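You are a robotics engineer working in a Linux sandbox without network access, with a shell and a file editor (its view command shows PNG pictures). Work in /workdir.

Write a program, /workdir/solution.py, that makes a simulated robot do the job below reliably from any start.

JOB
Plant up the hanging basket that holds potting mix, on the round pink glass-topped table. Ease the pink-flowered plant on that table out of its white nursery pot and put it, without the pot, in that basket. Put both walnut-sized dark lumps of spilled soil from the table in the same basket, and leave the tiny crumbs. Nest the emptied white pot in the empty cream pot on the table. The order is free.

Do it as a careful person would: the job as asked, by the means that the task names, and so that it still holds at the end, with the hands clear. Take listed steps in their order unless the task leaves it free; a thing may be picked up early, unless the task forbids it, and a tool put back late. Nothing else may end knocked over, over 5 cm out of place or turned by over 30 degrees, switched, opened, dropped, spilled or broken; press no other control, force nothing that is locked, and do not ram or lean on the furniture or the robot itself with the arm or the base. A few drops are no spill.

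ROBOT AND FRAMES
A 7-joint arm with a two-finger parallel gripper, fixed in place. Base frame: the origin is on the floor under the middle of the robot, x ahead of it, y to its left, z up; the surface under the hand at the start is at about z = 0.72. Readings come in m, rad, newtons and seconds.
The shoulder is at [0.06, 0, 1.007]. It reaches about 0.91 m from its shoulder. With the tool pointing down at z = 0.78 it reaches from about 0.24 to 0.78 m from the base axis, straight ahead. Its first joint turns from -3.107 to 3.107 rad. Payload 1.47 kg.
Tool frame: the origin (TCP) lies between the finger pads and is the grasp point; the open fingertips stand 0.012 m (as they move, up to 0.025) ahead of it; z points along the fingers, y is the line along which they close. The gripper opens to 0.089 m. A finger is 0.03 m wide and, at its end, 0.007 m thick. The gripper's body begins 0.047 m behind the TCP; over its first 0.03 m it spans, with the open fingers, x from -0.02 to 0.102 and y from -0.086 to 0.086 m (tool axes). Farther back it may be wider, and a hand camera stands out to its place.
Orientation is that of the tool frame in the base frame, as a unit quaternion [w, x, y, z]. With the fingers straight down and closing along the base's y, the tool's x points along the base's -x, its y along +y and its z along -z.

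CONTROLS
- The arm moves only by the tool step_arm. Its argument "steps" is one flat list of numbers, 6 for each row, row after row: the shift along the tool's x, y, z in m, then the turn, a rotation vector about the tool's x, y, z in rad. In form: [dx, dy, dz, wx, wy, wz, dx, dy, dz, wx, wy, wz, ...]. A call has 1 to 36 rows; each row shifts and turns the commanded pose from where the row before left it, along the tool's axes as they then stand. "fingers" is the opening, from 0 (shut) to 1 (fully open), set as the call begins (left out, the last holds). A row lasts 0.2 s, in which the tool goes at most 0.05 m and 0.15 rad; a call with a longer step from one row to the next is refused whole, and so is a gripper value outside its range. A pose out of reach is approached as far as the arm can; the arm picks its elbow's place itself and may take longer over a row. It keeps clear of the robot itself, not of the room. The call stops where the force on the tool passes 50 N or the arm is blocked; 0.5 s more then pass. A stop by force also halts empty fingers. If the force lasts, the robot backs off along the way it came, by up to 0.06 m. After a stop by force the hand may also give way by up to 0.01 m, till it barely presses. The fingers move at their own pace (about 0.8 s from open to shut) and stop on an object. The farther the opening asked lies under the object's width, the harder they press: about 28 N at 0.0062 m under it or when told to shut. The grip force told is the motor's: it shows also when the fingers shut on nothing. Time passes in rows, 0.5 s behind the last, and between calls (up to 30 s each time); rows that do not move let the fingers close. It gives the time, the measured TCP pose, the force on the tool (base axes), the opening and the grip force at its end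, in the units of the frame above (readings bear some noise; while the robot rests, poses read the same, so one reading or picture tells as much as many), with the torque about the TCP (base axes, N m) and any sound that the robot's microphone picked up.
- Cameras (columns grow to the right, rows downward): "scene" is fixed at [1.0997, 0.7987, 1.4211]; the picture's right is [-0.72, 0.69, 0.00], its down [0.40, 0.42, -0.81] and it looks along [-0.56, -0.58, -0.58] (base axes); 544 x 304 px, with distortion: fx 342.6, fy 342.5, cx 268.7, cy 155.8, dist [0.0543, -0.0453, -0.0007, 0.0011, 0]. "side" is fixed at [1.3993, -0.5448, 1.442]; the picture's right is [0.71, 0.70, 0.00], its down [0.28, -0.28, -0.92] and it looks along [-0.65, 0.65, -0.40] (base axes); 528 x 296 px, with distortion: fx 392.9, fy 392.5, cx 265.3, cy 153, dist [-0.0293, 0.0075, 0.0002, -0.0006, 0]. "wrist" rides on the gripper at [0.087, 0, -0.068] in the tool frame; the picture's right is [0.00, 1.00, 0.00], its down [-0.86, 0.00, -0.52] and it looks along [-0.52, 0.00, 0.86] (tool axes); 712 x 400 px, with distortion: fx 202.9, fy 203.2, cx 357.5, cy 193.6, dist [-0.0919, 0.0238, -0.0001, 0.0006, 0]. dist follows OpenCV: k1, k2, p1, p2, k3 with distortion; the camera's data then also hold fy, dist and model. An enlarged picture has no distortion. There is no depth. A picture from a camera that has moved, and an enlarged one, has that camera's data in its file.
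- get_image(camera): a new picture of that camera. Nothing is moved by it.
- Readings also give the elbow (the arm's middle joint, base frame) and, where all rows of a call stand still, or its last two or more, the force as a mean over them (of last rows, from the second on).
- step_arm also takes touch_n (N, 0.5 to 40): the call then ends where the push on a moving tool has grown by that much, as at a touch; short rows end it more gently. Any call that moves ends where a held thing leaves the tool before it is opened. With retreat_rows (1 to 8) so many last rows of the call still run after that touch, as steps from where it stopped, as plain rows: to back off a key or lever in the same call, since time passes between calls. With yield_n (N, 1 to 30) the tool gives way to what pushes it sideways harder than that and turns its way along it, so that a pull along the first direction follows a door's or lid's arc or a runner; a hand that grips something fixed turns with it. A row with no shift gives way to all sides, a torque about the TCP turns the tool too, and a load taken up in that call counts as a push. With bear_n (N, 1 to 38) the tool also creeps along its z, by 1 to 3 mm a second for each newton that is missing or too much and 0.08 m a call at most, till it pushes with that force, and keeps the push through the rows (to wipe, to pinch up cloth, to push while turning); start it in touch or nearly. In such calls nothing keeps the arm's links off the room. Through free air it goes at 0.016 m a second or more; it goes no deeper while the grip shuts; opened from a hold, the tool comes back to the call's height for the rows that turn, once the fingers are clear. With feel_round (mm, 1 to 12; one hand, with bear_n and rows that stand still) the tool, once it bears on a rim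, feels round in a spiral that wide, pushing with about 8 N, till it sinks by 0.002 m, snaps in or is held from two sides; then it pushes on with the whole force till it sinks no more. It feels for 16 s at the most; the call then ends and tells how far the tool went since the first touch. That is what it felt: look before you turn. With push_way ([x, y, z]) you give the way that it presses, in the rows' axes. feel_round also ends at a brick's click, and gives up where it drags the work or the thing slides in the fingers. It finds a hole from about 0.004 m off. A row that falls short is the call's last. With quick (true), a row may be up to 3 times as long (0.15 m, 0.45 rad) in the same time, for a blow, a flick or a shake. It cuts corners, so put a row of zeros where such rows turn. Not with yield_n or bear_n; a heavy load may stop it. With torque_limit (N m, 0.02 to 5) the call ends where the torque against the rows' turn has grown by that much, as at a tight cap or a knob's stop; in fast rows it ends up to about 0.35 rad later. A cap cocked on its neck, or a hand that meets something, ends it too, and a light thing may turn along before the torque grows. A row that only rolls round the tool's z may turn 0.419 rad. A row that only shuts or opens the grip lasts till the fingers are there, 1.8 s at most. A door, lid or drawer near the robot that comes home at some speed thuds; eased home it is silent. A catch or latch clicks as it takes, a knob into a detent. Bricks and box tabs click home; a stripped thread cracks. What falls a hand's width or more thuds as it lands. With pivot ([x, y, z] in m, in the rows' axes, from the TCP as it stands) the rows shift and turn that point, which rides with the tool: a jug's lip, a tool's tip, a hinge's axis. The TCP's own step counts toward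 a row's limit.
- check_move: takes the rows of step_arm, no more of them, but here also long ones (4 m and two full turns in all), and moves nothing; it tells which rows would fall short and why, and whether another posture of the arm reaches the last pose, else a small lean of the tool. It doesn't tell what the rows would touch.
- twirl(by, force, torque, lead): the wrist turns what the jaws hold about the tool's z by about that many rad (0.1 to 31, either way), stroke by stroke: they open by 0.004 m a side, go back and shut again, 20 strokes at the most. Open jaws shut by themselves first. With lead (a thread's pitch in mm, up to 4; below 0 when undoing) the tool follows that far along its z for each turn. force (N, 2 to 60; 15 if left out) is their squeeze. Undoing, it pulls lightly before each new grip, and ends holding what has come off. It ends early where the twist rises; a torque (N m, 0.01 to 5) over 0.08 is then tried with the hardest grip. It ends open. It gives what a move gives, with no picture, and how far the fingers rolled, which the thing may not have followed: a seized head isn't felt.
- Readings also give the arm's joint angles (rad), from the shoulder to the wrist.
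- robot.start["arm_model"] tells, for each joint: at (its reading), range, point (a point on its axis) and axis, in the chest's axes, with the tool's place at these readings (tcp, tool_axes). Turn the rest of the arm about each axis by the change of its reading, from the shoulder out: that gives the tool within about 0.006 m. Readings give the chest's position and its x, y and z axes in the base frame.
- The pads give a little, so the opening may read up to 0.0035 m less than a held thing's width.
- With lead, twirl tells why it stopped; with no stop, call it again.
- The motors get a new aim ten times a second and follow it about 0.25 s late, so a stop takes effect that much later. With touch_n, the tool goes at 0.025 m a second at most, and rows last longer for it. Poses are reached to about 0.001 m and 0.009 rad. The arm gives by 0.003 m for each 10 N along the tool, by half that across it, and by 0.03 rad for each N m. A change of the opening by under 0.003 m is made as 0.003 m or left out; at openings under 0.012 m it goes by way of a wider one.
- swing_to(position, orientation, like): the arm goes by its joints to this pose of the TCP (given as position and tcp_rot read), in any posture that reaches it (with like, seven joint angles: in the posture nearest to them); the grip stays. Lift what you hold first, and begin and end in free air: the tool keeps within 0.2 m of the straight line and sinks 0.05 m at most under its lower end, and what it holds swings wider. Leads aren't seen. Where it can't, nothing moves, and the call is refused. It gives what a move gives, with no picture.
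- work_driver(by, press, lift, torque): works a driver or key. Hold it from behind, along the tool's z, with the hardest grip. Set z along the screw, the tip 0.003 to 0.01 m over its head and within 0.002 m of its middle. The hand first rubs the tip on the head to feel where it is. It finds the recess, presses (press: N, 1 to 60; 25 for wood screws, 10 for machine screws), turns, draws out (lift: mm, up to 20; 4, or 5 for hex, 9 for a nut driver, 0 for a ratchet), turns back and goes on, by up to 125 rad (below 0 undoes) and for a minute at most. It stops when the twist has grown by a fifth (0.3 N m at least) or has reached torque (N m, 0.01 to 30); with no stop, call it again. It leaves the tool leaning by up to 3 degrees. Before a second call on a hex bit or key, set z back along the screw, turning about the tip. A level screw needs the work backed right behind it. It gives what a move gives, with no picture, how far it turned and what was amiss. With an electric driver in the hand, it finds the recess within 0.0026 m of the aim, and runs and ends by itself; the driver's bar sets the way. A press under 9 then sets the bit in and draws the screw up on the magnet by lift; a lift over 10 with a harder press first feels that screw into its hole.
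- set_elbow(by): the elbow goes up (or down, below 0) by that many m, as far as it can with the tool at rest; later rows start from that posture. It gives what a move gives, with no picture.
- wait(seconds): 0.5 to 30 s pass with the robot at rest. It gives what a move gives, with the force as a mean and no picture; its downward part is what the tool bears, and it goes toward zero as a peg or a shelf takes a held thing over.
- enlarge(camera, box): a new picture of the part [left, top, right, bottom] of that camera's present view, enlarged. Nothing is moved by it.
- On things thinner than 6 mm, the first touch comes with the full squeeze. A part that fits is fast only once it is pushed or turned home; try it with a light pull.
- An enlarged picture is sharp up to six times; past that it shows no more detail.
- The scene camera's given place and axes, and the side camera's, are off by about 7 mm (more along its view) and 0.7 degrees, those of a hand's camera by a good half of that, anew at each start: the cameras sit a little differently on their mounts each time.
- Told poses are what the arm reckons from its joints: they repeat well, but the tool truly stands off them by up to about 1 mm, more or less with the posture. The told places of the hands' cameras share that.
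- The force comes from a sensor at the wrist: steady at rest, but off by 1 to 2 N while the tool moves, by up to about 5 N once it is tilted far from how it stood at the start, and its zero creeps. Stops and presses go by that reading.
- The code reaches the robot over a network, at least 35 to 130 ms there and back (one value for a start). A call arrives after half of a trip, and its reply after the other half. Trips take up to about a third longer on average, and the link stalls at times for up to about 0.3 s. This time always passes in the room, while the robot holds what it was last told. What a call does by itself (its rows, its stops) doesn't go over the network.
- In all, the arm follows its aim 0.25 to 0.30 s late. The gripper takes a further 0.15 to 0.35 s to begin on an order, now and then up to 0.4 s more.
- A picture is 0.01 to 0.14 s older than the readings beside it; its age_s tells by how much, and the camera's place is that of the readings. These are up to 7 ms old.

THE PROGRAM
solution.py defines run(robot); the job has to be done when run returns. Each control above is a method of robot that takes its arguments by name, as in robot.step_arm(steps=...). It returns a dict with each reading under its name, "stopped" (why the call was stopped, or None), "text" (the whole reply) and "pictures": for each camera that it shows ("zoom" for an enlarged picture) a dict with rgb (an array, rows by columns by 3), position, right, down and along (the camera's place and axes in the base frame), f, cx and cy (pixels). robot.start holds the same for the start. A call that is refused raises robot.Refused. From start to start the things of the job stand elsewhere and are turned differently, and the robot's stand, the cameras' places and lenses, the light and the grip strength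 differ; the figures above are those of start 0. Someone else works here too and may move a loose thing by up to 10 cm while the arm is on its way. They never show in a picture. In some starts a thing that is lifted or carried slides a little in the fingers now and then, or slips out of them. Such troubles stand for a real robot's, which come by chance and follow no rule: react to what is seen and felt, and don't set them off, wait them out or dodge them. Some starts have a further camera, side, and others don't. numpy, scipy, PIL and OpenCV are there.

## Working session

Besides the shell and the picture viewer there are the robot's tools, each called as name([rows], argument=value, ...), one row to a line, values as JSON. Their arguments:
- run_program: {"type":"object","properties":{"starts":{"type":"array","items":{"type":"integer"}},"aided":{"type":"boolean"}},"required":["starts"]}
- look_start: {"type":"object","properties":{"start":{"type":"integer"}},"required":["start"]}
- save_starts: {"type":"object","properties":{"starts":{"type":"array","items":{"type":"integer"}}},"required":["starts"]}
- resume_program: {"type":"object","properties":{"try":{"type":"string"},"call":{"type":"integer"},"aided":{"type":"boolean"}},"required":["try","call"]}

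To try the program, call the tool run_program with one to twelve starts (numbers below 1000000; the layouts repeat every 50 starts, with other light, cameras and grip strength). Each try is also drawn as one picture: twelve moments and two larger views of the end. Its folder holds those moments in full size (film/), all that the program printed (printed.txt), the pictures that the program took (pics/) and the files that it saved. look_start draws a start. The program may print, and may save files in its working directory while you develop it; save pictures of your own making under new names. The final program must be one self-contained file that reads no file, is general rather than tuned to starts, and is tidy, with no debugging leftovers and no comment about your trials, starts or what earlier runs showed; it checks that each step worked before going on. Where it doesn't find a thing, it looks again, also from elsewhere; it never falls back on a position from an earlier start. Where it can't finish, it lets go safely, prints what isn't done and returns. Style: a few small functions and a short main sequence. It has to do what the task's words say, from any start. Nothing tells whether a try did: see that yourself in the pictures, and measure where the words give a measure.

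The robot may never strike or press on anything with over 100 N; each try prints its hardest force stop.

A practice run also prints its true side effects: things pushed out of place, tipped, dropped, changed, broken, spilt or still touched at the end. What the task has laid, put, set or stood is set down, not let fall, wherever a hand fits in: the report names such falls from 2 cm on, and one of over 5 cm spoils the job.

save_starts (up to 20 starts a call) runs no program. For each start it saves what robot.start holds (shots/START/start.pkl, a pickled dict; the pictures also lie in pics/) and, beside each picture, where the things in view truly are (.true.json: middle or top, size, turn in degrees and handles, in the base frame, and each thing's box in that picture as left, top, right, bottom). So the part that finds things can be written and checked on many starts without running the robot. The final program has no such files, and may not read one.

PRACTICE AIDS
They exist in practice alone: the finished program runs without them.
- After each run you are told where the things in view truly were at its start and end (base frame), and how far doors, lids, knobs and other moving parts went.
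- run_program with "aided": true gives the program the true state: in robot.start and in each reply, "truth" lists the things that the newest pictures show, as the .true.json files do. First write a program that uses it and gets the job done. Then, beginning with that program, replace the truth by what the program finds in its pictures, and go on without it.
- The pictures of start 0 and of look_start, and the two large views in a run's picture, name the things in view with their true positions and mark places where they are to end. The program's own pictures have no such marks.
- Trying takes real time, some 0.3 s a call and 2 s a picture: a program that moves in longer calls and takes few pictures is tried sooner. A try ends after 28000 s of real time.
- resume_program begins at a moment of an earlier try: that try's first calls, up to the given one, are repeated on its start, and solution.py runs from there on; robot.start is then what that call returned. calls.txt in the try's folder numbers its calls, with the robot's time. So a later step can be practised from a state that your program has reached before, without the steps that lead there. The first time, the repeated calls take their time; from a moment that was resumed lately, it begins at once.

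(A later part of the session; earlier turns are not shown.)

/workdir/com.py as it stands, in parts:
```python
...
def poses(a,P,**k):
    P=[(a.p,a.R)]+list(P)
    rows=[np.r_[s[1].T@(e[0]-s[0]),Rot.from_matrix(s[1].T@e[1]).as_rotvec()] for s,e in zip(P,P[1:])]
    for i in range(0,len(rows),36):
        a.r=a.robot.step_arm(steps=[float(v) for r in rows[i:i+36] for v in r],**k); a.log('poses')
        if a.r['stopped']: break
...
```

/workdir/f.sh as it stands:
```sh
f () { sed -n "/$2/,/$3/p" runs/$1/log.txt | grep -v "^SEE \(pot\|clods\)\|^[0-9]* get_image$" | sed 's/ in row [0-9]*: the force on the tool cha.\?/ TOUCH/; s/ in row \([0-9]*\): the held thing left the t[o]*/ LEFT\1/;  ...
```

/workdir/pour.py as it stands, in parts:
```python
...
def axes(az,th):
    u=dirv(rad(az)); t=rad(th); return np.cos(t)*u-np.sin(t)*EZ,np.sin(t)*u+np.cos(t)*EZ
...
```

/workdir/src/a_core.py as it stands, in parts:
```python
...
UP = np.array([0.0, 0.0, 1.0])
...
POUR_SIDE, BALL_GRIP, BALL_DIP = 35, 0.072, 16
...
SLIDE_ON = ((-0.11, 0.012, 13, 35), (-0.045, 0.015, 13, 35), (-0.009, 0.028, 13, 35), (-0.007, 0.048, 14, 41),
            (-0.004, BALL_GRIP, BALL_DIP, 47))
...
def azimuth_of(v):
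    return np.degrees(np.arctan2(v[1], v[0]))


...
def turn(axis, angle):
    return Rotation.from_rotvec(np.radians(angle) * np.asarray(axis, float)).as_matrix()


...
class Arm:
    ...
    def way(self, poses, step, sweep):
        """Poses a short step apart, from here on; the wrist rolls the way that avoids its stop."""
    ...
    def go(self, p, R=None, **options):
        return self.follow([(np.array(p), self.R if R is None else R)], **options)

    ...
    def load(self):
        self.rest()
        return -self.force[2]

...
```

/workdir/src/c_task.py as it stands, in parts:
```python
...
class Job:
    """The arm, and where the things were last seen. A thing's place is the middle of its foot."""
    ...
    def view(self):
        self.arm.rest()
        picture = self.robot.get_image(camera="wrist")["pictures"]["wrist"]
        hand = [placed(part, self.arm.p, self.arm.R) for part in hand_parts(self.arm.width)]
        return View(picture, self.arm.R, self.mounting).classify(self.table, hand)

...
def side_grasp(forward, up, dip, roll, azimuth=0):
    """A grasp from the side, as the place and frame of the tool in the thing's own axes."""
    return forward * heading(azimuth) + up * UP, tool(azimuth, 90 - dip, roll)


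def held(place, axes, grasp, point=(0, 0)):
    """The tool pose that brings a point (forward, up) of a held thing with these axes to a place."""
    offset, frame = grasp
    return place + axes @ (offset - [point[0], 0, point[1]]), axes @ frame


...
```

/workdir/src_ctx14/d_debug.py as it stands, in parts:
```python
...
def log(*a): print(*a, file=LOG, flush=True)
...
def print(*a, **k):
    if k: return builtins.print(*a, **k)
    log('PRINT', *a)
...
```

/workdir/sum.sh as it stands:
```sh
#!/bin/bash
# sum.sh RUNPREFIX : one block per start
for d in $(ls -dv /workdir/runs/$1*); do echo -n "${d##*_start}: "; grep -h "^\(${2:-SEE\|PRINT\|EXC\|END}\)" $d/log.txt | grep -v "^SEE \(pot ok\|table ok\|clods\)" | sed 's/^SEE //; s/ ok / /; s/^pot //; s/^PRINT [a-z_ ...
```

run_program(starts=[61,62,64,66,68,69,70,71], aided=true)

```text
start 61: the program ran to its end; ended at 501 s after 267 calls; force stops 0; side effects: none; picture: runs/121_start61/film.png
truly, at the start (base frame, m): pink calibrachoa plant middle [0.343, 0.228, 0.776], turned -45.0 degrees; planted hanging basket middle [0.608, 0.45, 0.798], turned -35.0 degrees; soil clod middle [0.459, 0.085, 0.736], turned 162.0 degrees; soil clod middle [0.479, 0.194, 0.732], turned -178.0 degrees; pink calibrachoa nursery pot middle [0.342, 0.228, 0.781], turned -165.0 degrees; spare nursery pot middle [0.636, 0.127, 0.781], turned -45.0 degrees; pink calibrachoa shoots middle [0.341, 0.292, 0.901], turned to 0.2 degrees (shut 0.0, open -50.0); pink calibrachoa shoots middle [0.272, 0.237, 0.874], turned to 0.2 degrees (shut 0.0, open -50.0); plant label middle [0.346, 0.444, 0.89], turned 51.0 degrees; plant food jar lid middle [0.324, 0.464, 0.88], turned -39.0 degrees; pink calibrachoa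 shoots middle [0.403, 0.225, 0.904], turned to 0.1 degrees (shut 0.0, open -50.0); pink calibrachoa shoots middle [0.348, 0.167, 0.896], turned to 0.1 degrees (shut 0.0, open -50.0); plant food jar middle [0.324, 0.464, 0.803], turned -39.0 degrees
truly, at the end (base frame, m): pink calibrachoa plant middle [0.648, 0.54, 0.842], turned -64.0 degrees; planted hanging basket middle [0.608, 0.45, 0.798], turned -34.0 degrees; soil clod middle [0.528, 0.475, 0.801], turned 167.0 degrees; soil clod middle [0.525, 0.437, 0.808], turned -123.0 degrees; pink calibrachoa nursery pot middle [0.635, 0.125, 0.818], turned 171.0 degrees; spare nursery pot middle [0.635, 0.125, 0.781], turned -41.0 degrees; pink calibrachoa shoots middle [0.658, 0.502, 0.971], turned to -0.5 degrees (shut 0.0, open -50.0); pink calibrachoa shoots middle [0.605, 0.589, 0.944], turned to -1.0 degrees (shut 0.0, open -50.0); plant label middle [0.346, 0.444, 0.89], turned 51.0 degrees; plant food jar lid middle [0.324, 0.464, 0.88], turned -39.0 degrees; pink calibrachoa shoots middle [0.728, 0.537, 0.958], turned to 0.6 degrees (shut 0.0, open -50.0); pink calibrachoa shoots middle [0.691, 0.621, 0.948], turned to 0.8 degrees (shut 0.0, open -50.0); plant food jar middle [0.324, 0.464, 0.803], turned -39.0 degrees; basket hanger cord middle [0.427, 0.462, 0.723]; basket hanger hook middle [0.41, 0.545, 0.723], turned 15.0 degrees; soil crumb middle [0.31, 0.287, 0.725], turned -45.0 degrees
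truly, parts that move: pink calibrachoa shoots turns from 0 (shut) to -50 (open) degrees: 0.2 at the start, 0.2 to 0.2 on the way, 0.2 at the end; pink calibrachoa shoots turns from 0 (shut) to -50 (open) degrees: 0.2 at the start, 0.2 to 0.2 on the way, 0.2 at the end; pink calibrachoa shoots turns from 0 (shut) to -50 (open) degrees: 0.1 at the start, 0.1 to 0.1 on the way, 0.1 at the end; pink calibrachoa shoots turns from 0 (shut) to -50 (open) degrees: 0.1 at the start, 0.1 to 0.1 on the way, 0.1 at the end; pink calibrachoa shoots turns from 0 (shut) to -50 (open) degrees: -0.3 at the start, -0.3 to -0.3 on the way, -0.3 at the end; pink calibrachoa shoots turns from 0 (shut) to -50 (open) degrees: 0.1 at the start, 0.1 to 0.1 on the way, 0.1 at the end; pink calibrachoa shoots turns from 0 (shut) to -50 (open) degrees: 0.2 at the start, 0.2 to 0.2 on the way, 0.2 at the end; pink calibrachoa shoots turns from 0 (shut) to -50 (open) degrees: 0.2 at the start, 0.2 to 0.2 on the way, 0.2 at the end

start 62: the program ran to its end; ended at 579 s after 303 calls; force stops 0; side effects: none; picture: runs/121_start62/film.png
truly, at the start (base frame, m): pink calibrachoa plant middle [0.413, 0.229, 0.776], turned -45.0 degrees; planted hanging basket middle [0.679, 0.45, 0.798], turned -35.0 degrees; soil clod middle [0.503, 0.106, 0.736], turned -152.0 degrees; soil clod middle [0.575, 0.06, 0.732], turned 143.0 degrees; pink calibrachoa nursery pot middle [0.413, 0.229, 0.781], turned -165.0 degrees; spare nursery pot middle [0.707, 0.128, 0.781], turned -45.0 degrees; pink calibrachoa shoots middle [0.411, 0.292, 0.901], turned to 0.2 degrees (shut 0.0, open -50.0); plant label middle [0.417, 0.444, 0.89], turned 51.0 degrees; plant food jar lid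 middle [0.395, 0.464, 0.88], turned -39.0 degrees; pink calibrachoa shoots middle [0.343, 0.237, 0.874], turned to 0.2 degrees (shut 0.0, open -50.0); pink calibrachoa shoots middle [0.473, 0.225, 0.904], turned to 0.1 degrees (shut 0.0, open -50.0); pink calibrachoa shoots middle [0.419, 0.167, 0.896], turned to 0.1 degrees (shut 0.0, open -50.0); plant food jar middle [0.395, 0.464, 0.803], turned -39.0 degrees
truly, at the end (base frame, m): pink calibrachoa plant middle [0.723, 0.535, 0.848], turned -63.0 degrees; planted hanging basket middle [0.679, 0.45, 0.798], turned -35.0 degrees; soil clod middle [0.606, 0.416, 0.811], turned -108.0 degrees; soil clod middle [0.596, 0.482, 0.795], turned 147.0 degrees; pink calibrachoa nursery pot middle [0.705, 0.127, 0.821], turned 177.0 degrees; spare nursery pot middle [0.704, 0.127, 0.781], turned -46.0 degrees; plant label middle [0.417, 0.444, 0.89], turned 51.0 degrees; plant food jar lid middle [0.395, 0.464, 0.88], turned -39.0 degrees; pink calibrachoa shoots middle [0.713, 0.503, 0.978], turned to -0.6 degrees (shut 0.0, open -50.0); pink calibrachoa shoots middle [0.666, 0.586, 0.943], turned to -4.4 degrees (shut 0.0, open -50.0); plant food jar middle [0.395, 0.464, 0.803], turned -39.0 degrees; pink calibrachoa shoots middle [0.784, 0.539, 0.975], turned to 0.6 degrees (shut 0.0, open -50.0); pink calibrachoa shoots middle [0.746, 0.621, 0.956], turned to 0.6 degrees (shut 0.0, open -50.0); basket hanger cord middle [0.498, 0.462, 0.723]; basket hanger hook middle [0.481, 0.545, 0.723], turned 15.0 degrees; soil crumb middle [0.379, 0.293, 0.725], turned -50.0 degrees
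truly, parts that move: pink calibrachoa shoots turns from 0 (shut) to -50 (open) degrees: 0.2 at the start, 0.2 to 0.2 on the way, 0.2 at the end; pink calibrachoa shoots turns from 0 (shut) to -50 (open) degrees: 0.2 at the start, 0.2 to 0.2 on the way, 0.2 at the end; pink calibrachoa shoots turns from 0 (shut) to -50 (open) degrees: 0.1 at the start, 0.1 to 0.1 on the way, 0.1 at the end; pink calibrachoa shoots turns from 0 (shut) to -50 (open) degrees: 0.1 at the start, 0.1 to 0.1 on the way, 0.1 at the end; pink calibrachoa shoots turns from 0 (shut) to -50 (open) degrees: -0 at the start, -9.1 to -0 on the way, -9.1 at the end; pink calibrachoa shoots turns from 0 (shut) to -50 (open) degrees: 0.1 at the start, 0.1 to 0.1 on the way, 0.1 at the end; pink calibrachoa shoots turns from 0 (shut) to -50 (open) degrees: 0.2 at the start, 0.2 to 0.2 on the way, 0.2 at the end; pink calibrachoa shoots turns from 0 (shut) to -50 (open) degrees: 0.2 at the start, 0.2 to 0.2 on the way, 0.2 at the end

start 64: the program ran to its end; ended at 501 s after 264 calls; force stops 0; side effects: none; picture: runs/121_start64/film.png
truly, at the start (base frame, m): pink calibrachoa plant middle [0.378, 0.264, 0.776], turned -45.0 degrees; planted hanging basket middle [0.643, 0.485, 0.798], turned -35.0 degrees; soil clod middle [0.523, 0.216, 0.736], turned 147.0 degrees; soil clod middle [0.58, 0.115, 0.732], turned 89.0 degrees; pink calibrachoa nursery pot middle [0.378, 0.264, 0.781], turned -165.0 degrees; spare nursery pot middle [0.672, 0.163, 0.781], turned -45.0 degrees; pink calibrachoa shoots middle [0.376, 0.327, 0.901], turned to 0.2 degrees (shut 0.0, open -50.0); pink calibrachoa shoots middle [0.438, 0.26, 0.904], turned to 0.1 degrees (shut 0.0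, open -50.0); pink calibrachoa shoots middle [0.383, 0.202, 0.896], turned to 0.1 degrees (shut 0.0, open -50.0); pink calibrachoa shoots middle [0.307, 0.273, 0.874], turned to 0.2 degrees (shut 0.0, open -50.0); plant label middle [0.382, 0.48, 0.89], turned 51.0 degrees; plant food jar lid middle [0.36, 0.499, 0.88], turned -39.0 degrees; plant food jar middle [0.36, 0.499, 0.803], turned -39.0 degrees
truly, at the end (base frame, m): pink calibrachoa plant middle [0.41, 0.214, 0.771], turned -51.0 degrees; planted hanging basket middle [0.644, 0.486, 0.798], turned -35.0 degrees; soil clod middle [0.57, 0.472, 0.815], turned -92.0 degrees; soil clod middle [0.57, 0.501, 0.796], turned 97.0 degrees; pink calibrachoa nursery pot middle [0.669, 0.162, 0.816], turned 173.0 degrees; spare nursery pot middle [0.669, 0.162, 0.781], turned -42.0 degrees; pink calibrachoa shoots middle [0.511, 0.245, 0.854], turned to -1.8 degrees (shut 0.0, open -50.0); pink calibrachoa shoots middle [0.539, 0.271, 0.792], turned to -6.6 degrees (shut 0.0, open -50.0); pink calibrachoa shoots middle [0.43, 0.309, 0.843], turned to -0.8 degrees (shut 0.0, open -50.0); pink calibrachoa shoots middle [0.488, 0.331, 0.78], turned to -5.4 degrees (shut 0.0, open -50.0); soil crumb middle [0.305, 0.274, 0.725], turned -45.0 degrees; plant label middle [0.382, 0.48, 0.89], turned 51.0 degrees; plant food jar lid middle [0.36, 0.499, 0.88], turned -39.0 degrees; plant food jar middle [0.36, 0.499, 0.803], turned -39.0 degrees
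truly, parts that move: pink calibrachoa shoots turns from 0 (shut) to -50 (open) degrees: 0.2 at the start, 0.2 to 0.2 on the way, 0.2 at the end; pink calibrachoa shoots turns from 0 (shut) to -50 (open) degrees: 0.1 at the start, 0.1 to 0.1 on the way, 0.1 at the end; pink calibrachoa shoots turns from 0 (shut) to -50 (open) degrees: 0.1 at the start, 0.1 to 0.1 on the way, 0.1 at the end; pink calibrachoa shoots turns from 0 (shut) to -50 (open) degrees: 0.2 at the start, 0.2 to 0.2 on the way, 0.2 at the end; green begonia shoots turns from 0 (shut) to -50 (open) degrees: 0 at the start, 0 to 0 on the way, 0 at the end; green begonia shoots turns from 0 (shut) to -50 (open) degrees: 0 at the start, 0 to 0 on the way, 0 at the end; pink calibrachoa shoots turns from 0 (shut) to -50 (open) degrees: -9.3 at the start, -9.3 to -9.3 on the way, -9.3 at the end; pink calibrachoa shoots turns from 0 (shut) to -50 (open) degrees: 0.2 at the start, 0.2 to 0.2 on the way, 0.2 at the end

start 66: the program ran to its end; ended at 533 s after 283 calls; force stops 0; side effects: none; picture: runs/121_start66/film.png
truly, at the start (base frame, m): pink calibrachoa plant middle [0.378, 0.264, 0.776], turned -45.0 degrees; planted hanging basket middle [0.643, 0.485, 0.798], turned -35.0 degrees; soil clod middle [0.424, 0.157, 0.736], turned 39.0 degrees; soil clod middle [0.522, 0.2, 0.732], turned -127.0 degrees; pink calibrachoa nursery pot middle [0.378, 0.264, 0.781], turned -165.0 degrees; spare nursery pot middle [0.672, 0.163, 0.781], turned -45.0 degrees; pink calibrachoa shoots middle [0.376, 0.327, 0.901], turned to 0.2 degrees (shut 0.0, open -50.0); pink calibrachoa shoots middle [0.307, 0.273, 0.874], turned to 0.2 degrees (shut 0.0, open -50.0); pink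 calibrachoa shoots middle [0.383, 0.202, 0.896], turned to 0.1 degrees (shut 0.0, open -50.0); pink calibrachoa shoots middle [0.438, 0.26, 0.904], turned to 0.1 degrees (shut 0.0, open -50.0); plant label middle [0.382, 0.48, 0.89], turned 51.0 degrees; plant food jar lid middle [0.36, 0.499, 0.88], turned -39.0 degrees; plant food jar middle [0.36, 0.499, 0.803], turned -39.0 degrees; soil crumb middle [0.305, 0.274, 0.725], turned -45.0 degrees; basket hanger cord middle [0.462, 0.498, 0.723]
truly, at the end (base frame, m): pink calibrachoa plant middle [0.683, 0.567, 0.851], turned -62.0 degrees; planted hanging basket middle [0.643, 0.486, 0.798], turned -35.0 degrees; soil clod middle [0.589, 0.461, 0.81], turned 156.0 degrees; soil clod middle [0.575, 0.5, 0.763], turned 46.0 degrees; pink calibrachoa nursery pot middle [0.671, 0.161, 0.821], turned 180.0 degrees; spare nursery pot middle [0.671, 0.161, 0.781], turned -44.0 degrees; plant label middle [0.377, 0.508, 0.89], turned 38.0 degrees; pink calibrachoa shoots middle [0.664, 0.501, 0.966], turned to -0.1 degrees (shut 0.0, open -50.0); plant food jar lid middle [0.368, 0.531, 0.88], turned -52.0 degrees; pink calibrachoa shoots middle [0.614, 0.591, 0.948], turned to -1.4 degrees (shut 0.0, open -50.0); pink calibrachoa shoots middle [0.733, 0.539, 0.98], turned to 0.5 degrees (shut 0.0, open -50.0); pink calibrachoa shoots middle [0.694, 0.622, 0.98], turned to 0.8 degrees (shut 0.0, open -50.0); plant food jar middle [0.368, 0.531, 0.803], turned -52.0 degrees; basket hanger cord middle [0.462, 0.498, 0.723]; basket hanger hook middle [0.445, 0.58, 0.723], turned 15.0 degrees; soil crumb middle [0.304, 0.411, 0.724], turned -45.0 degrees
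truly, parts that move: pink calibrachoa shoots turns from 0 (shut) to -50 (open) degrees: 0.2 at the start, 0.2 to 0.2 on the way, 0.2 at the end; pink calibrachoa shoots turns from 0 (shut) to -50 (open) degrees: 0.2 at the start, 0.2 to 0.2 on the way, 0.2 at the end; pink calibrachoa shoots turns from 0 (shut) to -50 (open) degrees: 0.1 at the start, 0.1 to 0.1 on the way, 0.1 at the end; pink calibrachoa shoots turns from 0 (shut) to -50 (open) degrees: 0.1 at the start, 0.1 to 0.1 on the way, 0.1 at the end; pink calibrachoa shoots turns from 0 (shut) to -50 (open) degrees: 0.2 at the start, 0.2 to 0.2 on the way, 0.2 at the end; pink calibrachoa shoots turns from 0 (shut) to -50 (open) degrees: 0.5 at the start, 0.5 to 0.5 on the way, 0.5 at the end; pink calibrachoa shoots turns from 0 (shut) to -50 (open) degrees: -0.2 at the start, -0.2 to -0.2 on the way, -0.2 at the end; pink calibrachoa shoots turns from 0 (shut) to -50 (open) degrees: 0.2 at the start, 0.2 to 0.2 on the way, 0.2 at the end

start 68: the program ran to its end; ended at 391 s after 214 calls; force stops 0; side effects: none; picture: runs/121_start68/film.png
truly, at the start (base frame, m): pink calibrachoa plant middle [0.378, 0.193, 0.776], turned -45.0 degrees; planted hanging basket middle [0.643, 0.415, 0.798], turned -35.0 degrees; soil clod middle [0.382, 0.036, 0.737], turned 28.0 degrees; soil clod middle [0.484, 0.034, 0.732], turned 70.0 degrees; pink calibrachoa nursery pot middle [0.378, 0.193, 0.781], turned -165.0 degrees; spare nursery pot middle [0.672, 0.092, 0.781], turned -45.0 degrees; pink calibrachoa shoots middle [0.383, 0.132, 0.896], turned to 0.1 degrees (shut 0.0, open -50.0); pink calibrachoa shoots middle [0.438, 0.189, 0.904], turned to 0.1 degrees (shut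 0.0, open -50.0); pink calibrachoa shoots middle [0.376, 0.256, 0.901], turned to 0.2 degrees (shut 0.0, open -50.0); pink calibrachoa shoots middle [0.307, 0.202, 0.874], turned to 0.2 degrees (shut 0.0, open -50.0); plant label middle [0.382, 0.409, 0.89], turned 51.0 degrees; plant food jar lid middle [0.36, 0.428, 0.88], turned -39.0 degrees; soil crumb middle [0.305, 0.203, 0.725], turned -45.0 degrees; plant food jar middle [0.36, 0.428, 0.803], turned -39.0 degrees
truly, at the end (base frame, m): pink calibrachoa plant middle [0.684, 0.493, 0.848], turned -66.0 degrees; planted hanging basket middle [0.643, 0.415, 0.798], turned -35.0 degrees; soil clod middle [0.573, 0.393, 0.819], turned 146.0 degrees; soil clod middle [0.565, 0.441, 0.786], turned 130.0 degrees; pink calibrachoa nursery pot middle [0.669, 0.089, 0.818], turned 174.0 degrees; spare nursery pot middle [0.669, 0.089, 0.781], turned -39.0 degrees; pink calibrachoa shoots middle [0.67, 0.46, 0.978], turned to -0.5 degrees (shut 0.0, open -50.0); pink calibrachoa shoots middle [0.626, 0.546, 0.94], turned to -1.9 degrees (shut 0.0, open -50.0); plant label middle [0.382, 0.409, 0.89], turned 51.0 degrees; plant food jar lid middle [0.36, 0.428, 0.88], turned -39.0 degrees; pink calibrachoa shoots middle [0.742, 0.493, 0.976], turned to 0.6 degrees (shut 0.0, open -50.0); pink calibrachoa shoots middle [0.709, 0.577, 0.957], turned to 0.7 degrees (shut 0.0, open -50.0); plant food jar middle [0.36, 0.428, 0.803], turned -39.0 degrees; basket hanger cord middle [0.462, 0.427, 0.723]; basket hanger hook middle [0.445, 0.509, 0.723], turned 15.0 degrees; soil crumb middle [0.346, 0.255, 0.725], turned -45.0 degrees
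truly, parts that move: pink calibrachoa shoots turns from 0 (shut) to -50 (open) degrees: 0.1 at the start, 0.1 to 0.1 on the way, 0.1 at the end; pink calibrachoa shoots turns from 0 (shut) to -50 (open) degrees: 0.1 at the start, 0.1 to 0.1 on the way, 0.1 at the end; pink calibrachoa shoots turns from 0 (shut) to -50 (open) degrees: 0.2 at the start, 0.2 to 0.2 on the way, 0.2 at the end; pink calibrachoa shoots turns from 0 (shut) to -50 (open) degrees: 0.2 at the start, 0.2 to 0.2 on the way, 0.2 at the end; pink calibrachoa shoots turns from 0 (shut) to -50 (open) degrees: -9.5 at the start, -9.5 to -9.5 on the way, -9.5 at the end; pink calibrachoa shoots turns from 0 (shut) to -50 (open) degrees: 0.2 at the start, 0.2 to 0.2 on the way, 0.2 at the end; pink calibrachoa shoots turns from 0 (shut) to -50 (open) degrees: 0.1 at the start, 0.1 to 0.1 on the way, 0.1 at the end; pink calibrachoa shoots turns from 0 (shut) to -50 (open) degrees: 0.2 at the start, 0.2 to 0.2 on the way, 0.2 at the end

start 69: the program ran to its end; ended at 399 s after 214 calls; force stops 0; side effects: none; picture: runs/121_start69/film.png
truly, at the start (base frame, m): pink calibrachoa plant middle [0.378, 0.193, 0.776], turned -45.0 degrees; planted hanging basket middle [0.643, 0.415, 0.798], turned -35.0 degrees; soil clod middle [0.516, 0.083, 0.736], turned -102.0 degrees; soil clod middle [0.588, 0.04, 0.732], turned 88.0 degrees; pink calibrachoa nursery pot middle [0.378, 0.193, 0.781], turned -165.0 degrees; spare nursery pot middle [0.672, 0.092, 0.781], turned -45.0 degrees; plant food jar lid middle [0.36, 0.428, 0.88], turned -39.0 degrees; plant label middle [0.382, 0.409, 0.89], turned 51.0 degrees; pink calibrachoa shoots middle [0.376, 0.256, 0.901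], turned to 0.2 degrees (shut 0.0, open -50.0); pink calibrachoa shoots middle [0.307, 0.202, 0.874], turned to 0.2 degrees (shut 0.0, open -50.0); pink calibrachoa shoots middle [0.438, 0.189, 0.904], turned to 0.1 degrees (shut 0.0, open -50.0); plant food jar middle [0.36, 0.428, 0.803], turned -39.0 degrees; pink calibrachoa shoots middle [0.383, 0.132, 0.896], turned to 0.1 degrees (shut 0.0, open -50.0); basket hanger cord middle [0.462, 0.427, 0.723]
truly, at the end (base frame, m): pink calibrachoa plant middle [0.698, 0.511, 0.845], turned -62.0 degrees; planted hanging basket middle [0.643, 0.415, 0.798], turned -35.0 degrees; soil clod middle [0.569, 0.417, 0.815], turned -1.0 degrees; soil clod middle [0.563, 0.45, 0.785], turned -106.0 degrees; pink calibrachoa nursery pot middle [0.668, 0.092, 0.82], turned 178.0 degrees; spare nursery pot middle [0.668, 0.092, 0.781], turned -44.0 degrees; plant label middle [0.382, 0.409, 0.89], turned 51.0 degrees; plant food jar lid middle [0.36, 0.428, 0.88], turned -39.0 degrees; pink calibrachoa shoots middle [0.671, 0.569, 0.948], turned to -1.2 degrees (shut 0.0, open -50.0); pink calibrachoa shoots middle [0.728, 0.486, 0.974], turned to -0.4 degrees (shut 0.0, open -50.0); plant food jar middle [0.36, 0.428, 0.803], turned -39.0 degrees; pink calibrachoa shoots middle [0.795, 0.52, 0.947], turned to 0.9 degrees (shut 0.0, open -50.0); pink calibrachoa shoots middle [0.755, 0.602, 0.935], turned to 1.2 degrees (shut 0.0, open -50.0); basket hanger cord middle [0.462, 0.427, 0.723]; basket hanger hook middle [0.445, 0.509, 0.723], turned 15.0 degrees; soil crumb middle [0.346, 0.255, 0.725], turned -45.0 degrees
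truly, parts that move: pink calibrachoa shoots turns from 0 (shut) to -50 (open) degrees: 0.2 at the start, 0.2 to 0.2 on the way, 0.2 at the end; pink calibrachoa shoots turns from 0 (shut) to -50 (open) degrees: 0.2 at the start, 0.2 to 0.2 on the way, 0.2 at the end; pink calibrachoa shoots turns from 0 (shut) to -50 (open) degrees: 0.1 at the start, 0.1 to 0.1 on the way, 0.1 at the end; pink calibrachoa shoots turns from 0 (shut) to -50 (open) degrees: 0.1 at the start, 0.1 to 0.1 on the way, 0.1 at the end; pink calibrachoa shoots turns from 0 (shut) to -50 (open) degrees: -8.9 at the start, -8.9 to -8.9 on the way, -8.9 at the end; pink calibrachoa shoots turns from 0 (shut) to -50 (open) degrees: 0.2 at the start, 0.2 to 0.2 on the way, 0.2 at the end; pink calibrachoa shoots turns from 0 (shut) to -50 (open) degrees: 0.1 at the start, 0.1 to 0.1 on the way, 0.1 at the end; pink calibrachoa shoots turns from 0 (shut) to -50 (open) degrees: 0.2 at the start, 0.2 to 0.2 on the way, 0.2 at the end

start 70: the program ran to its end; ended at 696 s after 375 calls; force stops 0; side effects: label on jar was pushed out of place; label on jar was dropped, not set down; picture: runs/121_start70/film.png
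truly, at the start (base frame, m): pink calibrachoa plant middle [0.413, 0.229, 0.776], turned -45.0 degrees; planted hanging basket middle [0.679, 0.45, 0.798], turned -35.0 degrees; soil clod middle [0.54, 0.186, 0.736], turned -125.0 degrees; soil clod middle [0.521, 0.062, 0.732], turned 43.0 degrees; pink calibrachoa nursery pot middle [0.413, 0.229, 0.781], turned -165.0 degrees; spare nursery pot middle [0.707, 0.128, 0.781], turned -45.0 degrees; pink calibrachoa shoots middle [0.419, 0.167, 0.896], turned to 0.1 degrees (shut 0.0, open -50.0); pink calibrachoa shoots middle [0.473, 0.225, 0.904], turned to 0.1 degrees (shut 0.0, open -50.0); pink calibrachoa shoots middle [0.343, 0.237, 0.874], turned to 0.2 degrees (shut 0.0, open -50.0); pink calibrachoa shoots middle [0.411, 0.292, 0.901], turned to 0.2 degrees (shut 0.0, open -50.0)
truly, at the end (base frame, m): pink calibrachoa plant middle [0.443, 0.181, 0.771], turned -51.0 degrees; planted hanging basket middle [0.68, 0.451, 0.798], turned -35.0 degrees; soil clod middle [0.505, 0.386, 0.736], turned -68.0 degrees; soil clod middle [0.599, 0.483, 0.795], turned -25.0 degrees; pink calibrachoa nursery pot middle [0.705, 0.125, 0.817], turned 171.0 degrees; spare nursery pot middle [0.705, 0.125, 0.781], turned -45.0 degrees; pink calibrachoa shoots middle [0.542, 0.214, 0.856], turned to -1.8 degrees (shut 0.0, open -50.0); pink calibrachoa shoots middle [0.572, 0.237, 0.792], turned to -5.5 degrees (shut 0.0, open -50.0); pink calibrachoa shoots middle [0.461, 0.278, 0.841], turned to -0.7 degrees (shut 0.0, open -50.0); pink calibrachoa shoots middle [0.523, 0.298, 0.782], turned to -7.4 degrees (shut 0.0, open -50.0); soil crumb middle [0.341, 0.239, 0.725], turned -45.0 degrees; soil crumb middle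 [0.382, 0.29, 0.725], turned -45.0 degrees; plant label middle [0.465, 0.401, 0.725], turned -23.0 degrees; plant food jar lid middle [0.394, 0.463, 0.88], turned -38.0 degrees; plant food jar middle [0.394, 0.463, 0.803], turned -38.0 degrees; basket hanger cord middle [0.498, 0.462, 0.723]
truly, parts that move: pink calibrachoa shoots turns from 0 (shut) to -50 (open) degrees: 0.1 at the start, -8.8 to 0.1 on the way, -8.8 at the end; pink calibrachoa shoots turns from 0 (shut) to -50 (open) degrees: 0.1 at the start, 0.1 to 0.1 on the way, 0.1 at the end; pink calibrachoa shoots turns from 0 (shut) to -50 (open) degrees: 0.2 at the start, 0.2 to 0.2 on the way, 0.2 at the end; pink calibrachoa shoots turns from 0 (shut) to -50 (open) degrees: 0.2 at the start, 0.2 to 0.2 on the way, 0.2 at the end; pink calibrachoa shoots turns from 0 (shut) to -50 (open) degrees: 0.3 at the start, 0.3 to 0.3 on the way, 0.3 at the end; pink calibrachoa shoots turns from 0 (shut) to -50 (open) degrees: -9.3 at the start, -9.3 to -9.3 on the way, -9.3 at the end; pink calibrachoa shoots turns from 0 (shut) to -50 (open) degrees: 0.2 at the start, 0.2 to 0.2 on the way, 0.2 at the end; pink calibrachoa shoots turns from 0 (shut) to -50 (open) degrees: 0.2 at the start, 0.2 to 0.2 on the way, 0.2 at the end

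start 71: the program ran to its end; ended at 402 s after 214 calls; force stops 0; side effects: none; picture: runs/121_start71/film.png
truly, at the start (base frame, m): pink calibrachoa plant middle [0.378, 0.193, 0.776], turned -45.0 degrees; planted hanging basket middle [0.643, 0.415, 0.798], turned -35.0 degrees; soil clod middle [0.469, 0.043, 0.736], turned 85.0 degrees; soil clod middle [0.537, 0.111, 0.732], turned 132.0 degrees; pink calibrachoa nursery pot middle [0.378, 0.193, 0.781], turned -165.0 degrees; spare nursery pot middle [0.672, 0.092, 0.781], turned -45.0 degrees; pink calibrachoa shoots middle [0.376, 0.256, 0.901], turned to 0.2 degrees (shut 0.0, open -50.0); pink calibrachoa shoots middle [0.438, 0.189, 0.904], turned to 0.1 degrees (shut 0.0, open -50.0); plant label middle [0.382, 0.409, 0.89], turned 51.0 degrees; plant food jar lid middle [0.36, 0.428, 0.88], turned -39.0 degrees; pink calibrachoa shoots middle [0.383, 0.132, 0.896], turned to 0.1 degrees (shut 0.0, open -50.0); pink calibrachoa shoots middle [0.307, 0.202, 0.874], turned to 0.2 degrees (shut 0.0, open -50.0); plant food jar middle [0.36, 0.428, 0.803], turned -39.0 degrees; basket hanger cord middle [0.462, 0.427, 0.723]
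truly, at the end (base frame, m): pink calibrachoa plant middle [0.687, 0.502, 0.848], turned -65.0 degrees; planted hanging basket middle [0.643, 0.415, 0.798], turned -35.0 degrees; soil clod middle [0.572, 0.421, 0.809], turned 146.0 degrees; soil clod middle [0.572, 0.453, 0.79], turned 119.0 degrees; pink calibrachoa nursery pot middle [0.669, 0.091, 0.818], turned 172.0 degrees; spare nursery pot middle [0.669, 0.091, 0.781], turned -44.0 degrees; pink calibrachoa shoots middle [0.669, 0.463, 0.976], turned to -0.4 degrees (shut 0.0, open -50.0); pink calibrachoa shoots middle [0.627, 0.549, 0.944], turned to -6.0 degrees (shut 0.0, open -50.0); plant label middle [0.382, 0.409, 0.89], turned 51.0 degrees; plant food jar lid middle [0.36, 0.428, 0.88], turned -39.0 degrees; pink calibrachoa shoots middle [0.741, 0.499, 0.978], turned to 0.6 degrees (shut 0.0, open -50.0); pink calibrachoa shoots middle [0.706, 0.582, 0.961], turned to 0.8 degrees (shut 0.0, open -50.0); plant food jar middle [0.36, 0.428, 0.803], turned -39.0 degrees; basket hanger cord middle [0.462, 0.427, 0.723]; basket hanger hook middle [0.445, 0.509, 0.723], turned 15.0 degrees; soil crumb middle [0.346, 0.255, 0.725], turned -45.0 degrees
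truly, parts that move: pink calibrachoa shoots turns from 0 (shut) to -50 (open) degrees: 0.2 at the start, 0.2 to 0.2 on the way, 0.2 at the end; pink calibrachoa shoots turns from 0 (shut) to -50 (open) degrees: 0.1 at the start, 0.1 to 0.1 on the way, 0.1 at the end; pink calibrachoa shoots turns from 0 (shut) to -50 (open) degrees: 0.1 at the start, 0.1 to 0.1 on the way, 0.1 at the end; pink calibrachoa shoots turns from 0 (shut) to -50 (open) degrees: 0.2 at the start, 0.2 to 0.2 on the way, 0.2 at the end; pink calibrachoa shoots turns from 0 (shut) to -50 (open) degrees: -9.4 at the start, -9.4 to -9.4 on the way, -9.4 at the end; pink calibrachoa shoots turns from 0 (shut) to -50 (open) degrees: 0.2 at the start, 0.2 to 0.2 on the way, 0.2 at the end; pink calibrachoa shoots turns from 0 (shut) to -50 (open) degrees: 0.1 at the start, 0.1 to 0.1 on the way, 0.1 at the end; pink calibrachoa shoots turns from 0 (shut) to -50 (open) degrees: 0.2 at the start, 0.2 to 0.2 on the way, 0.2 at the end
```

```bash
cd /workdir; ./sum.sh 121 'PRINT\|EXC\|END\|SEE hold\|SEE truehold\|SEE ball' | cut -c1-700; python3 tl.py 121
```

```text
61: ball (1 -1 1) daz -0 tilt 69 branch 22/23 0.79|ball (-0 -1 1) daz 1 tilt 69 branch 23/23 0.60|!something is in the hand's way|ball (1 -2 0) daz 1 tilt 68 branch 28/28 0.81 0.70|!something is in the hand's way|ball (1 -2 0) daz 0 tilt 68 branch 29/29 0.85 0.70|!something is in the hand's way|ball (-1 -1 0) daz 1 tilt 68 branch 31/31 0.85 0.74|truehold h71 dip 16.0 side 0.4|truehold h72 dip 15.8 side 0.6|hold [-0.004  0.072 15.188 -0.125] 0.94|END tilt 15 [0.2  0.17 0.97]
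62: !it slipped out of the fingers|!it slipped out of the fingers|ball (-1 -1 1) daz 1 tilt 69 branch 25/25 0.82|ball (-1 -2 1) daz -0 tilt 69 branch 25/25 0.68|!something is in the hand's way|ball (-1 -3 0) daz -0 tilt 69 branch 28/29 0.84 0.70|!something is in the hand's way|ball (-1 -3 0) daz 1 tilt 68 branch 28/29 0.87 0.73|truehold h71 dip 16.0 side -0.2|truehold h72 dip 15.1 side -0.5|hold [-0.004  0.072 14.812 -0.25 ] 0.95|END tilt 12 [0.04 0.21 0.98]
64: !the lump is no longer there|ball (1 0 1) daz 1 tilt 69 branch 23/24 0.76|!something is in the hand's way|ball (0 0 1) daz 2 tilt 69 branch 25/26 0.82 0.69|!something is in the hand's way|ball (-0 -0 1) daz 1 tilt 69 branch 25/26 0.84 0.72|!something is in the hand's way|ball (0 -0 1) daz -0 tilt 69 branch 26/27 0.83 0.70|!something is in the hand's way|ball (-0 -0 0) daz -1 tilt 68 branch 27/28 0.84 0.72|!something is in the hand's way|PRINT not done: the plant in the basket|END tilt 68 [0.71 0.6  0.37]
66: !it slipped out of the fingers|ball (0 -3 1) daz 0 tilt 69 branch 22/23 0.80|ball (-0 -1 1) daz 1 tilt 69 branch 23/23 0.65|!something is in the hand's way|ball (-0 -2 0) daz -0 tilt 68 branch 26/26 0.82 0.69|truehold h71 dip 16.1 side 0.4|!it slipped out of the fingers|ball (1 -1 1) daz 1 tilt 69 branch 38/39 0.84 0.74|ball (0 -1 1) daz 0 tilt 69 branch 38/39 0.83|truehold h70 dip 14.3 side -0.5|!it slipped out of the fingers|ball (0 -2 1) daz -2 tilt 69 branch 39/41 0.94 0.78|truehold h70 dip 13.1 side 1.2|truehold h63 dip 13.1 side 1.0|hold [-0.01   0.068 14.25  -1.125] 0.90|END tilt 5 [-0.06 -0.06  1.  ]
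68: ball (2 -3 1) daz 1 tilt 69 branch 27/28 0.73|truehold h70 dip 15.3 side -0.1|truehold h70 dip 14.4 side -0.0|hold [-0.004  0.072 15.188 -0.25 ] 0.93|END tilt 12 [0.03 0.2  0.98]
69: ball (-0 -1 1) daz 1 tilt 69 branch 31/29 0.76|truehold h64 dip 15.7 side -1.1|truehold h64 dip 14.8 side -1.6|hold [-0.003  0.071 16.062  0.375] 0.88|END tilt 25 [0.33 0.27 0.9 ]
70: !it slipped out of the fingers|!something is in the hand's way|!something is in the hand's way|!something is in the hand's way|!something is in the hand's way|!something is in the hand's way|!something is in the hand's way|!something is in the hand's way|!something is in the hand's way|ball (2 -2 1) daz -0 tilt 69 branch 24/24 0.80|!something is in the hand's way|ball (1 -2 0) daz -0 tilt 68 branch 27/28 0.82 0.70|!something is in the hand's way|ball (1 -2 0) daz -1 tilt 68 branch 28/28 0.85 0.73|!something is in the hand's way|ball (-0 -2 0) daz -0 tilt 68 branch 28/29 0.84 0.74|!something is in the hand's way|ball (0 -3 0) daz -0 tilt 68 branch 29/30 0.85 0.75|!something is in the hand
71: ball (-1 -0 1) daz 1 tilt 69 branch 27/29 0.80|truehold h68 dip 15.0 side 0.7|truehold h67 dip 14.4 side 0.6|hold [-0.004  0.073 14.812 -0.125] 0.92|END tilt 9 [-0.01  0.16  0.99]
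 121/61 F10 tcp859  97, 10,842 t12 -29 |  95, 10,846 t 9 -14 |  97, 13,846 t10 -11 |  97,  6,846 t10   - => fwd 14 left -6
 121/62 F 9 tcp862  98,  4,844 t16 -31 |  95,  3,848 t13 -15 |  98,  4,848 t15 -12 |  96,  2,848 t12   - => fwd 12 left 4
 121/66 F 9 tcp861 106,  4,849 t12 -29 | 103,  3,853 t 9 -12 | 104,  7,853 t11   - |  91, -2,851 t 4   - => fwd -5 left 2
 121/68 F 7 tcp863  93,  4,846 t18 -28 |  90,  2,849 t16 -15 |  92,  4,848 t16   - |  88,  2,848 t12   - => fwd 11 left 4
 121/69 F 8 tcp858 100, 12,846 t16 -27 |  97, 11,849 t11 -12 | 101, 14,850 t13 -11 | 111, -1,845 t25   - => fwd 23 left -9
 121/71 F 7 tcp862  99,  7,846 t13 -32 |  96,  6,849 t11 -18 |  98,  7,849 t12 -12 |  98,  7,849 t12   - => fwd 8 left 5
```

```bash
cd /workdir && for s in 61 64 66; do echo "== $s"; grep -B1 "plant_up: something" runs/121_start$s/log.txt | grep -v "^--\|PRINT" | cut -c1-170; done; . ./f.sh; f 121_start71 "PHASE grasp_ball" "PHASE carry_plant" 14 200;  f 121_start64 "PHASE stand_pot" "PHASE stand_clear" 400 200 | grep -o "pl([^)]*)\|bk([^)]*)\|sh\[.*\]" | paste -sd' '; f 117_start58 "PHASE grasp_ball" "PHASE carry_plant" 14 200; f 114_start53 "PHASE grasp_ball" "PHASE carry_plant" 14 200
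```

```text
== 61
191 (361 181 773) F0,1,-0 w88.8/0 j 0.0 0.2 1.8 in row 28: the force on the tool cha pl(361 190 771 t68 y-54)
206 (364 183 777) F0,0,0 w88.8/0 j 0.1 0.2 1.9 in row 29: the force on the tool cha cl41(523 437 810 t52 y-123)
221 (364 184 777) F0,0,0 w88.8/0 j 0.1 0.2 1.9 in row 31: the force on the tool cha
== 64
203 (397 198 770) F0,-1,-1 w88.4/0 j 0.1 0.2 1.9 in row 25: the force on the tool cha
218 (402 202 771) F0,-0,-1 w88.4/0 j 0.1 0.2 1.9 in row 27: the force on the tool cha
233 (402 204 772) F0,-1,-0 w88.4/0 j 0.1 0.2 1.9 in row 28: the force on the tool cha
248 (409 206 775) F0,-1,-1 w88.4/0 j 0.1 0.2 1.9 in row 28: the force on the tool cha
263 (413 209 774) F0,-1,-1 w88.4/0 j 0.1 0.1 1.9 in row 30: the force on the tool cha
== 66
189 (407 207 774) F0,-0,-0 w88.8/0 j 0.1 0.2 1.9 in row 29: the force on the tool cha cl49(587 460 814 t12 y161)
PHASE grasp_ball
179 (388 42 1070) F-2,-1,-0 w88.9/0  cl49(570 419 809 t56 y146)
180 (387 43 841) F-1,-1,-0 w88.9/0 
181 (387 42 841) F-1,-1,-0 w88.9/0 
183 (414 144 780) F-2,-2,-1 w88.9/0  pl(401 140 770 t69 y-51) sh[-11]
184 (414 144 781) F-2,-1,-1 w83.6/16  sh[-11]
SEE g79.8:83.6/16
PHASE carry_plant

PHASE grasp_ball
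61 (424 25 1070) F-2,0,1 w88.8/0 
62 (424 24 837) F-1,0,1 w88.8/0 
63 (423 24 837) F-1,0,1 w88.8/0 
65 (430 133 781) F-3,-2,1 w88.8/0  sh[-12]
66 (429 134 782) F-5,-1,4 w84.0/17  sh[-13, -12]
SEE g79.8:84.0/17
PHASE carry_plant
PHASE grasp_ball
178 (366 81 1070) F-0,-0,0 w88.8/0 
179 (365 79 836) F-0,0,0 w88.8/0 
180 (365 79 837) F-0,-0,0 w88.8/0 
182 (352 123 790) F-0,0,1 w88.8/0 
183 (382 188 781) F-1,-0,0 w88.8/1  sh[-14]
184 (382 189 781) F-3,-0,4 w86.1/17  sh[-13]
SEE g79.8:86.1/17
PHASE carry_plant
```

```bash
cd /workdir && . ./f.sh; f 121_start70 "PHASE carry_clod" "PHASE grasp_potted" 400 170 | grep -v "^[0-9]* ([0-9 -]*) F[-0-9,]* w[0-9./]* *$" | head -60
```

```text
PHASE carry_clod
way gap 19 carry_clod
way gap 16 carry_clod
50 (521 65 754) F-0,0,-0 w36.8/13  cl41(518 63 738 t1 y45)
51 (596 480 883) F0,0,-0 w36.8/13  cl41(590 485 869 t7 y-26)
52 (596 480 821) F0,-0,0 w36.8/13 TOUCHcl41(590 484 806 t8 y-25)
54 (597 479 819) F0,-0,1 w36.8/13 TOUCH
56 (595 479 819) F-0,-1,1 w46.4/0  cl41(596 480 796 t33 y-13)
PHASE grasp_clod
SEE cl49 46x53 a-4
way gap 10 grasp_clod
SEE g33.2:35.2/5
PHASE carry_clod
way gap 6 carry_clod
way gap 9 carry_clod
80 (540 186 754) F-1,-0,1 w35.2/5  cl49(540 185 742 t1 y-128)
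81 (600 303 924) F0,-0,-0 w32.8/0 LEFT20 cl49(526 385 738 t10 y-131) heard=thud
82 (600 303 924) F0,-0,-0 w32.8/0  cl49(505 386 736 t0 y-68)
PRINT gather_clod: it slipped out of the fingers
PHASE stand_clear
PHASE grasp_clod
SEE cl49 50x53 a9
SEE gap -2 grasp_clod
99 (372 445 913) F1,-1,2 w61.6/0 TOUCH
101 (371 444 1069) F0,-0,-0 w54.9/0  lab(414 442 890 t90 y52)
PRINT gather_clod: something is in the hand's way
PHASE stand_clear
PHASE grasp_clod
SEE cl49 50x52 a14
SEE gap 1 grasp_clod
117 (366 430 914) F1,-0,2 w62.0/1 TOUCH
118 (367 430 915) F1,0,2 w55.3/1  cl41(597 481 795 t36 y-15)
119 (365 431 1069) F0,-0,-0 w54.9/0  lab(412 439 890 t90 y52)
PRINT gather_clod: something is in the hand's way
PHASE stand_clear
PHASE grasp_clod
SEE cl49 50x52 a10
SEE gap -0 grasp_clod
135 (369 440 914) F1,-0,2 w62.0/0 TOUCH
136 (369 440 915) F1,0,2 w55.3/1  lab(413 436 890 t90 y53)
PRINT gather_clod: something is in the hand's way
PHASE stand_clear
PHASE grasp_clod
SEE cl49 49x53 a6
SEE gap -3 grasp_clod
153 (375 450 912) F1,-0,3 w62.0/0 TOUCH
154 (374 450 913) F0,0,4 w55.3/0  lab(411 433 890 t90 y53)
PRINT gather_clod: something is in the hand's way
PHASE stand_clear
PHASE grasp_clod
SEE cl49 48x52 a29
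SEE gap -1 grasp_clod
171 (372 443 913) F0,-0,1 w62.0/0 TOUCH lab(457 400 796 t129 y-106) heard=thud
172 (372 443 914) F0,-0,1 w54.9/0  lab(465 401 725 t93 y-23)
PRINT gather_clod: something is in the hand's way
PHASE stand_clear
PHASE grasp_clod
SEE cl49 49x52 a11
SEE gap -1 grasp_clod
189 (369 438 912) F1,-1,2 w62.0/0 TOUCH
```

```bash
cd /workdir && for s in 62 66; do echo "== $s"; grep -m1 "SEE table" runs/121_start$s/log.txt | cut -c1-50; grep -B8 "it slipped" runs/121_start$s/log.txt | grep -v "^--\|^way\|PHASE\|get_image" | sed 's/ j -\?[0-9.]* -\?[0-9.]* -\?[0-9.]*//; s/the held thing left the t//' | cut -c1-150; done; cat src/p12.py
```

```text
== 62
SEE table ok T(580 304) B(-3 -2) ahead 56
79 (499 106 751) F-0,0,3 w38.0/11 
SEE g33.2:38.0/11
80 (499 106 756) F-0,1,0 w37.6/11  cl49(502 107 741 t1 y-152)
81 (437 53 859) F-0,1,1 w32.8/0 in row 4: o cl49(505 63 732 t142 y-78)
82 (437 53 859) F-0,0,1 w32.8/0 
PRINT gather_clod: it slipped out of the fingers
105 (500 63 747) F0,0,0 w35.6/8 
SEE g32.4:35.6/8
106 (500 63 780) F0,1,0 w35.6/7  cl49(506 62 766 t142 y-78)
107 (570 204 926) F0,1,0 w32.4/0 in row 9: o cl49(565 126 743 t121 y61) heard=thud
108 (570 204 926) F0,1,0 w32.4/0  cl49(572 117 738 t92 y39)
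PRINT gather_clod: it slipped out of the fingers
== 66
SEE table ok T(540 340) B(3 -1) ahead 54
50 (521 201 755) F0,0,-0 w34.4/7  cl41(522 201 739 t0 y-126)
51 (558 510 880) F-0,0,0 w30.0/0 in row 27:  cl41(576 499 764 t30 y50)
52 (558 510 880) F0,0,0 w30.0/0 
53 (549 501 905) F-0,-0,-0 w30.0/0 in row 1: o
54 (549 501 905) F-0,-0,-0 w30.0/0 
PRINT gather_clod: it slipped out of the fingers
205 (423 222 782) F-1,2,3 w83.6/22  sh[-16, -14]
SEE g79.8:83.6/22
206 (423 222 782) F-1,2,2 w83.6/22  sh[-16, -14]
SEE truehold h71 dip 16.1 side 0.4
208 (385 190 832) F1,0,-0 w78.8/0 in row 8: o pl(388 213 770 t69 y-33) sh[-13]
209 (385 190 832) F0,0,-0 w79.2/0  sh[-13]
PRINT plant_up: it slipped out of the fingers
233 (398 227 783) F0,2,1 w83.6/21  sh[-18, -11]
SEE g79.8:83.6/21
234 (398 227 783) F0,2,1 w83.6/21  sh[-18, -11]
SEE truehold h70 dip 14.3 side -0.5
236 (374 183 878) F1,1,-0 w79.9/0 in row 15:  pl(375 258 770 t69 y-13) lab(377 508 890 t90 y38) jar(368 531 803 t0 y-52) sh[-14]
237 (374 183 878) F0,1,0 w80.3/0  sh[-14]
PRINT plant_up: it slipped out of the fingers

def probe(robot):
    job = Job.__new__(Job); job.robot = robot; job.arm = Arm(robot); job.arm.aim = 0.078
    job.table, job.basket, job.mounting = np.array([0.544, 0.276, 0.72]), np.array([0.6455, 0.4135, 0.72]), np.array([0.0071, 0.0061, 0.0])
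    job.ahead = azimuth_of(job.basket - job.table); job.lane = azimuth_of(job.basket) + 28
    job.pots = dict(white=np.array([0.3805, 0.1945, 0.72]), cream=np.array([0.672, 0.0905, 0.72])); job.clods = []; job.cream_home = job.fallen = None
    job.plant = (job.spot(0.237, 177) + 0.03 * UP, leaning(job.ahead, LYING))
    pour(job, POUR_SIDE, 0); right_pot(job); log(job.arm.load()); stand_pot(job)
    persist(job, nest, 2); persist(job, plant_up, 3)
```

```bash
cd /workdir && cat > mkjob.py <<'E'
"""mkjob.py RUN SNAPGLOB : prints a job_at(robot) that rebuilds the Job from a snap"""
import sys,glob,pickle,numpy as np
s=pickle.load(open(sorted(glob.glob('runs/%s/snap%s.pkl'%(sys.argv[1],sys.argv[2])))[0],'rb'))
A=lambda v:'np.array(%s)'%np.round(np.array(v),5).tolist()
print(f'''
def job_at(robot):
    job = Job.__new__(Job); job.robot = robot; job.arm = Arm(robot); job.arm.aim = job.arm.width
    job.table, job.basket, job.mounting = {A(s['table'])}, {A(s['basket'])}, {A(s['mounting'])}
    job.ahead = azimuth_of(job.basket - job.table); job.lane = azimuth_of(job.basket) + 28
    job.pots = dict({', '.join(k+'='+A(v) for k,v in s['pots'].items())}); job.clods = []; job.cream_home = job.fallen = job.jar = None; job.dip = BALL_DIP; job.gathered = 0
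    job.plant = ({A(s['plant'][0])}, {A(s['plant'][1])})
    return job
''')
E
grep -n "PHASE grasp_ball" -A5 runs/121_start64/log.txt | head -8 | cut -c1-100
python3 mkjob.py 121_start64 '*grasp_ball' > src/p13.py; cat >> src/p13.py <<'E'
def probe(robot):
    job = job_at(robot); job.branch = 23
    arm, (foot, axes) = job.arm, job.plant
    hover, *poses = [held(foot, axes @ turn(UP, np.sign(job.branch) * np.clip(68 - abs(job.branch), 0, lean)),
                          side_grasp(forward, up, dip, 0)) for forward, up, dip, lean in SLIDE_ON]
    arm.go(*poses[0])
    for p, R in arm.way(poses, 0.003, 0.13)[6:]:
        arm.go(p, R); log('  up %.0f' % (1000 * (arm.p - foot) @ axes[:, 2]), 'T', np.round(arm.torque @ arm.R, 2), 'Ft', np.round(arm.force @ arm.R, 1))
        robot.get_image(camera='wrist') if np.linalg.norm(arm.force) > 2.5 else 0
    job.view()
E
./b.sh a_core.py b_view.py c_task.py d_debug.py p13.py
```

```text
217:PHASE grasp_ball
218-199 (394 124 1071) F0,-1,-1 w88.4/0 j -0.0 0.0 2.3 
219-200 (393 123 840) F0,-1,-1 w88.4/0 j -0.0 0.1 2.0 
220-201 (393 123 841) F1,-1,-1 w88.4/0 j -0.0 0.1 2.0 
221-203 (397 198 770) F0,-1,-1 w88.4/0 j 0.1 0.2 1.9 in row 25: the force on the tool cha
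222-PRINT plant_up: something is in the hand's way
--
233:PHASE grasp_ball
```

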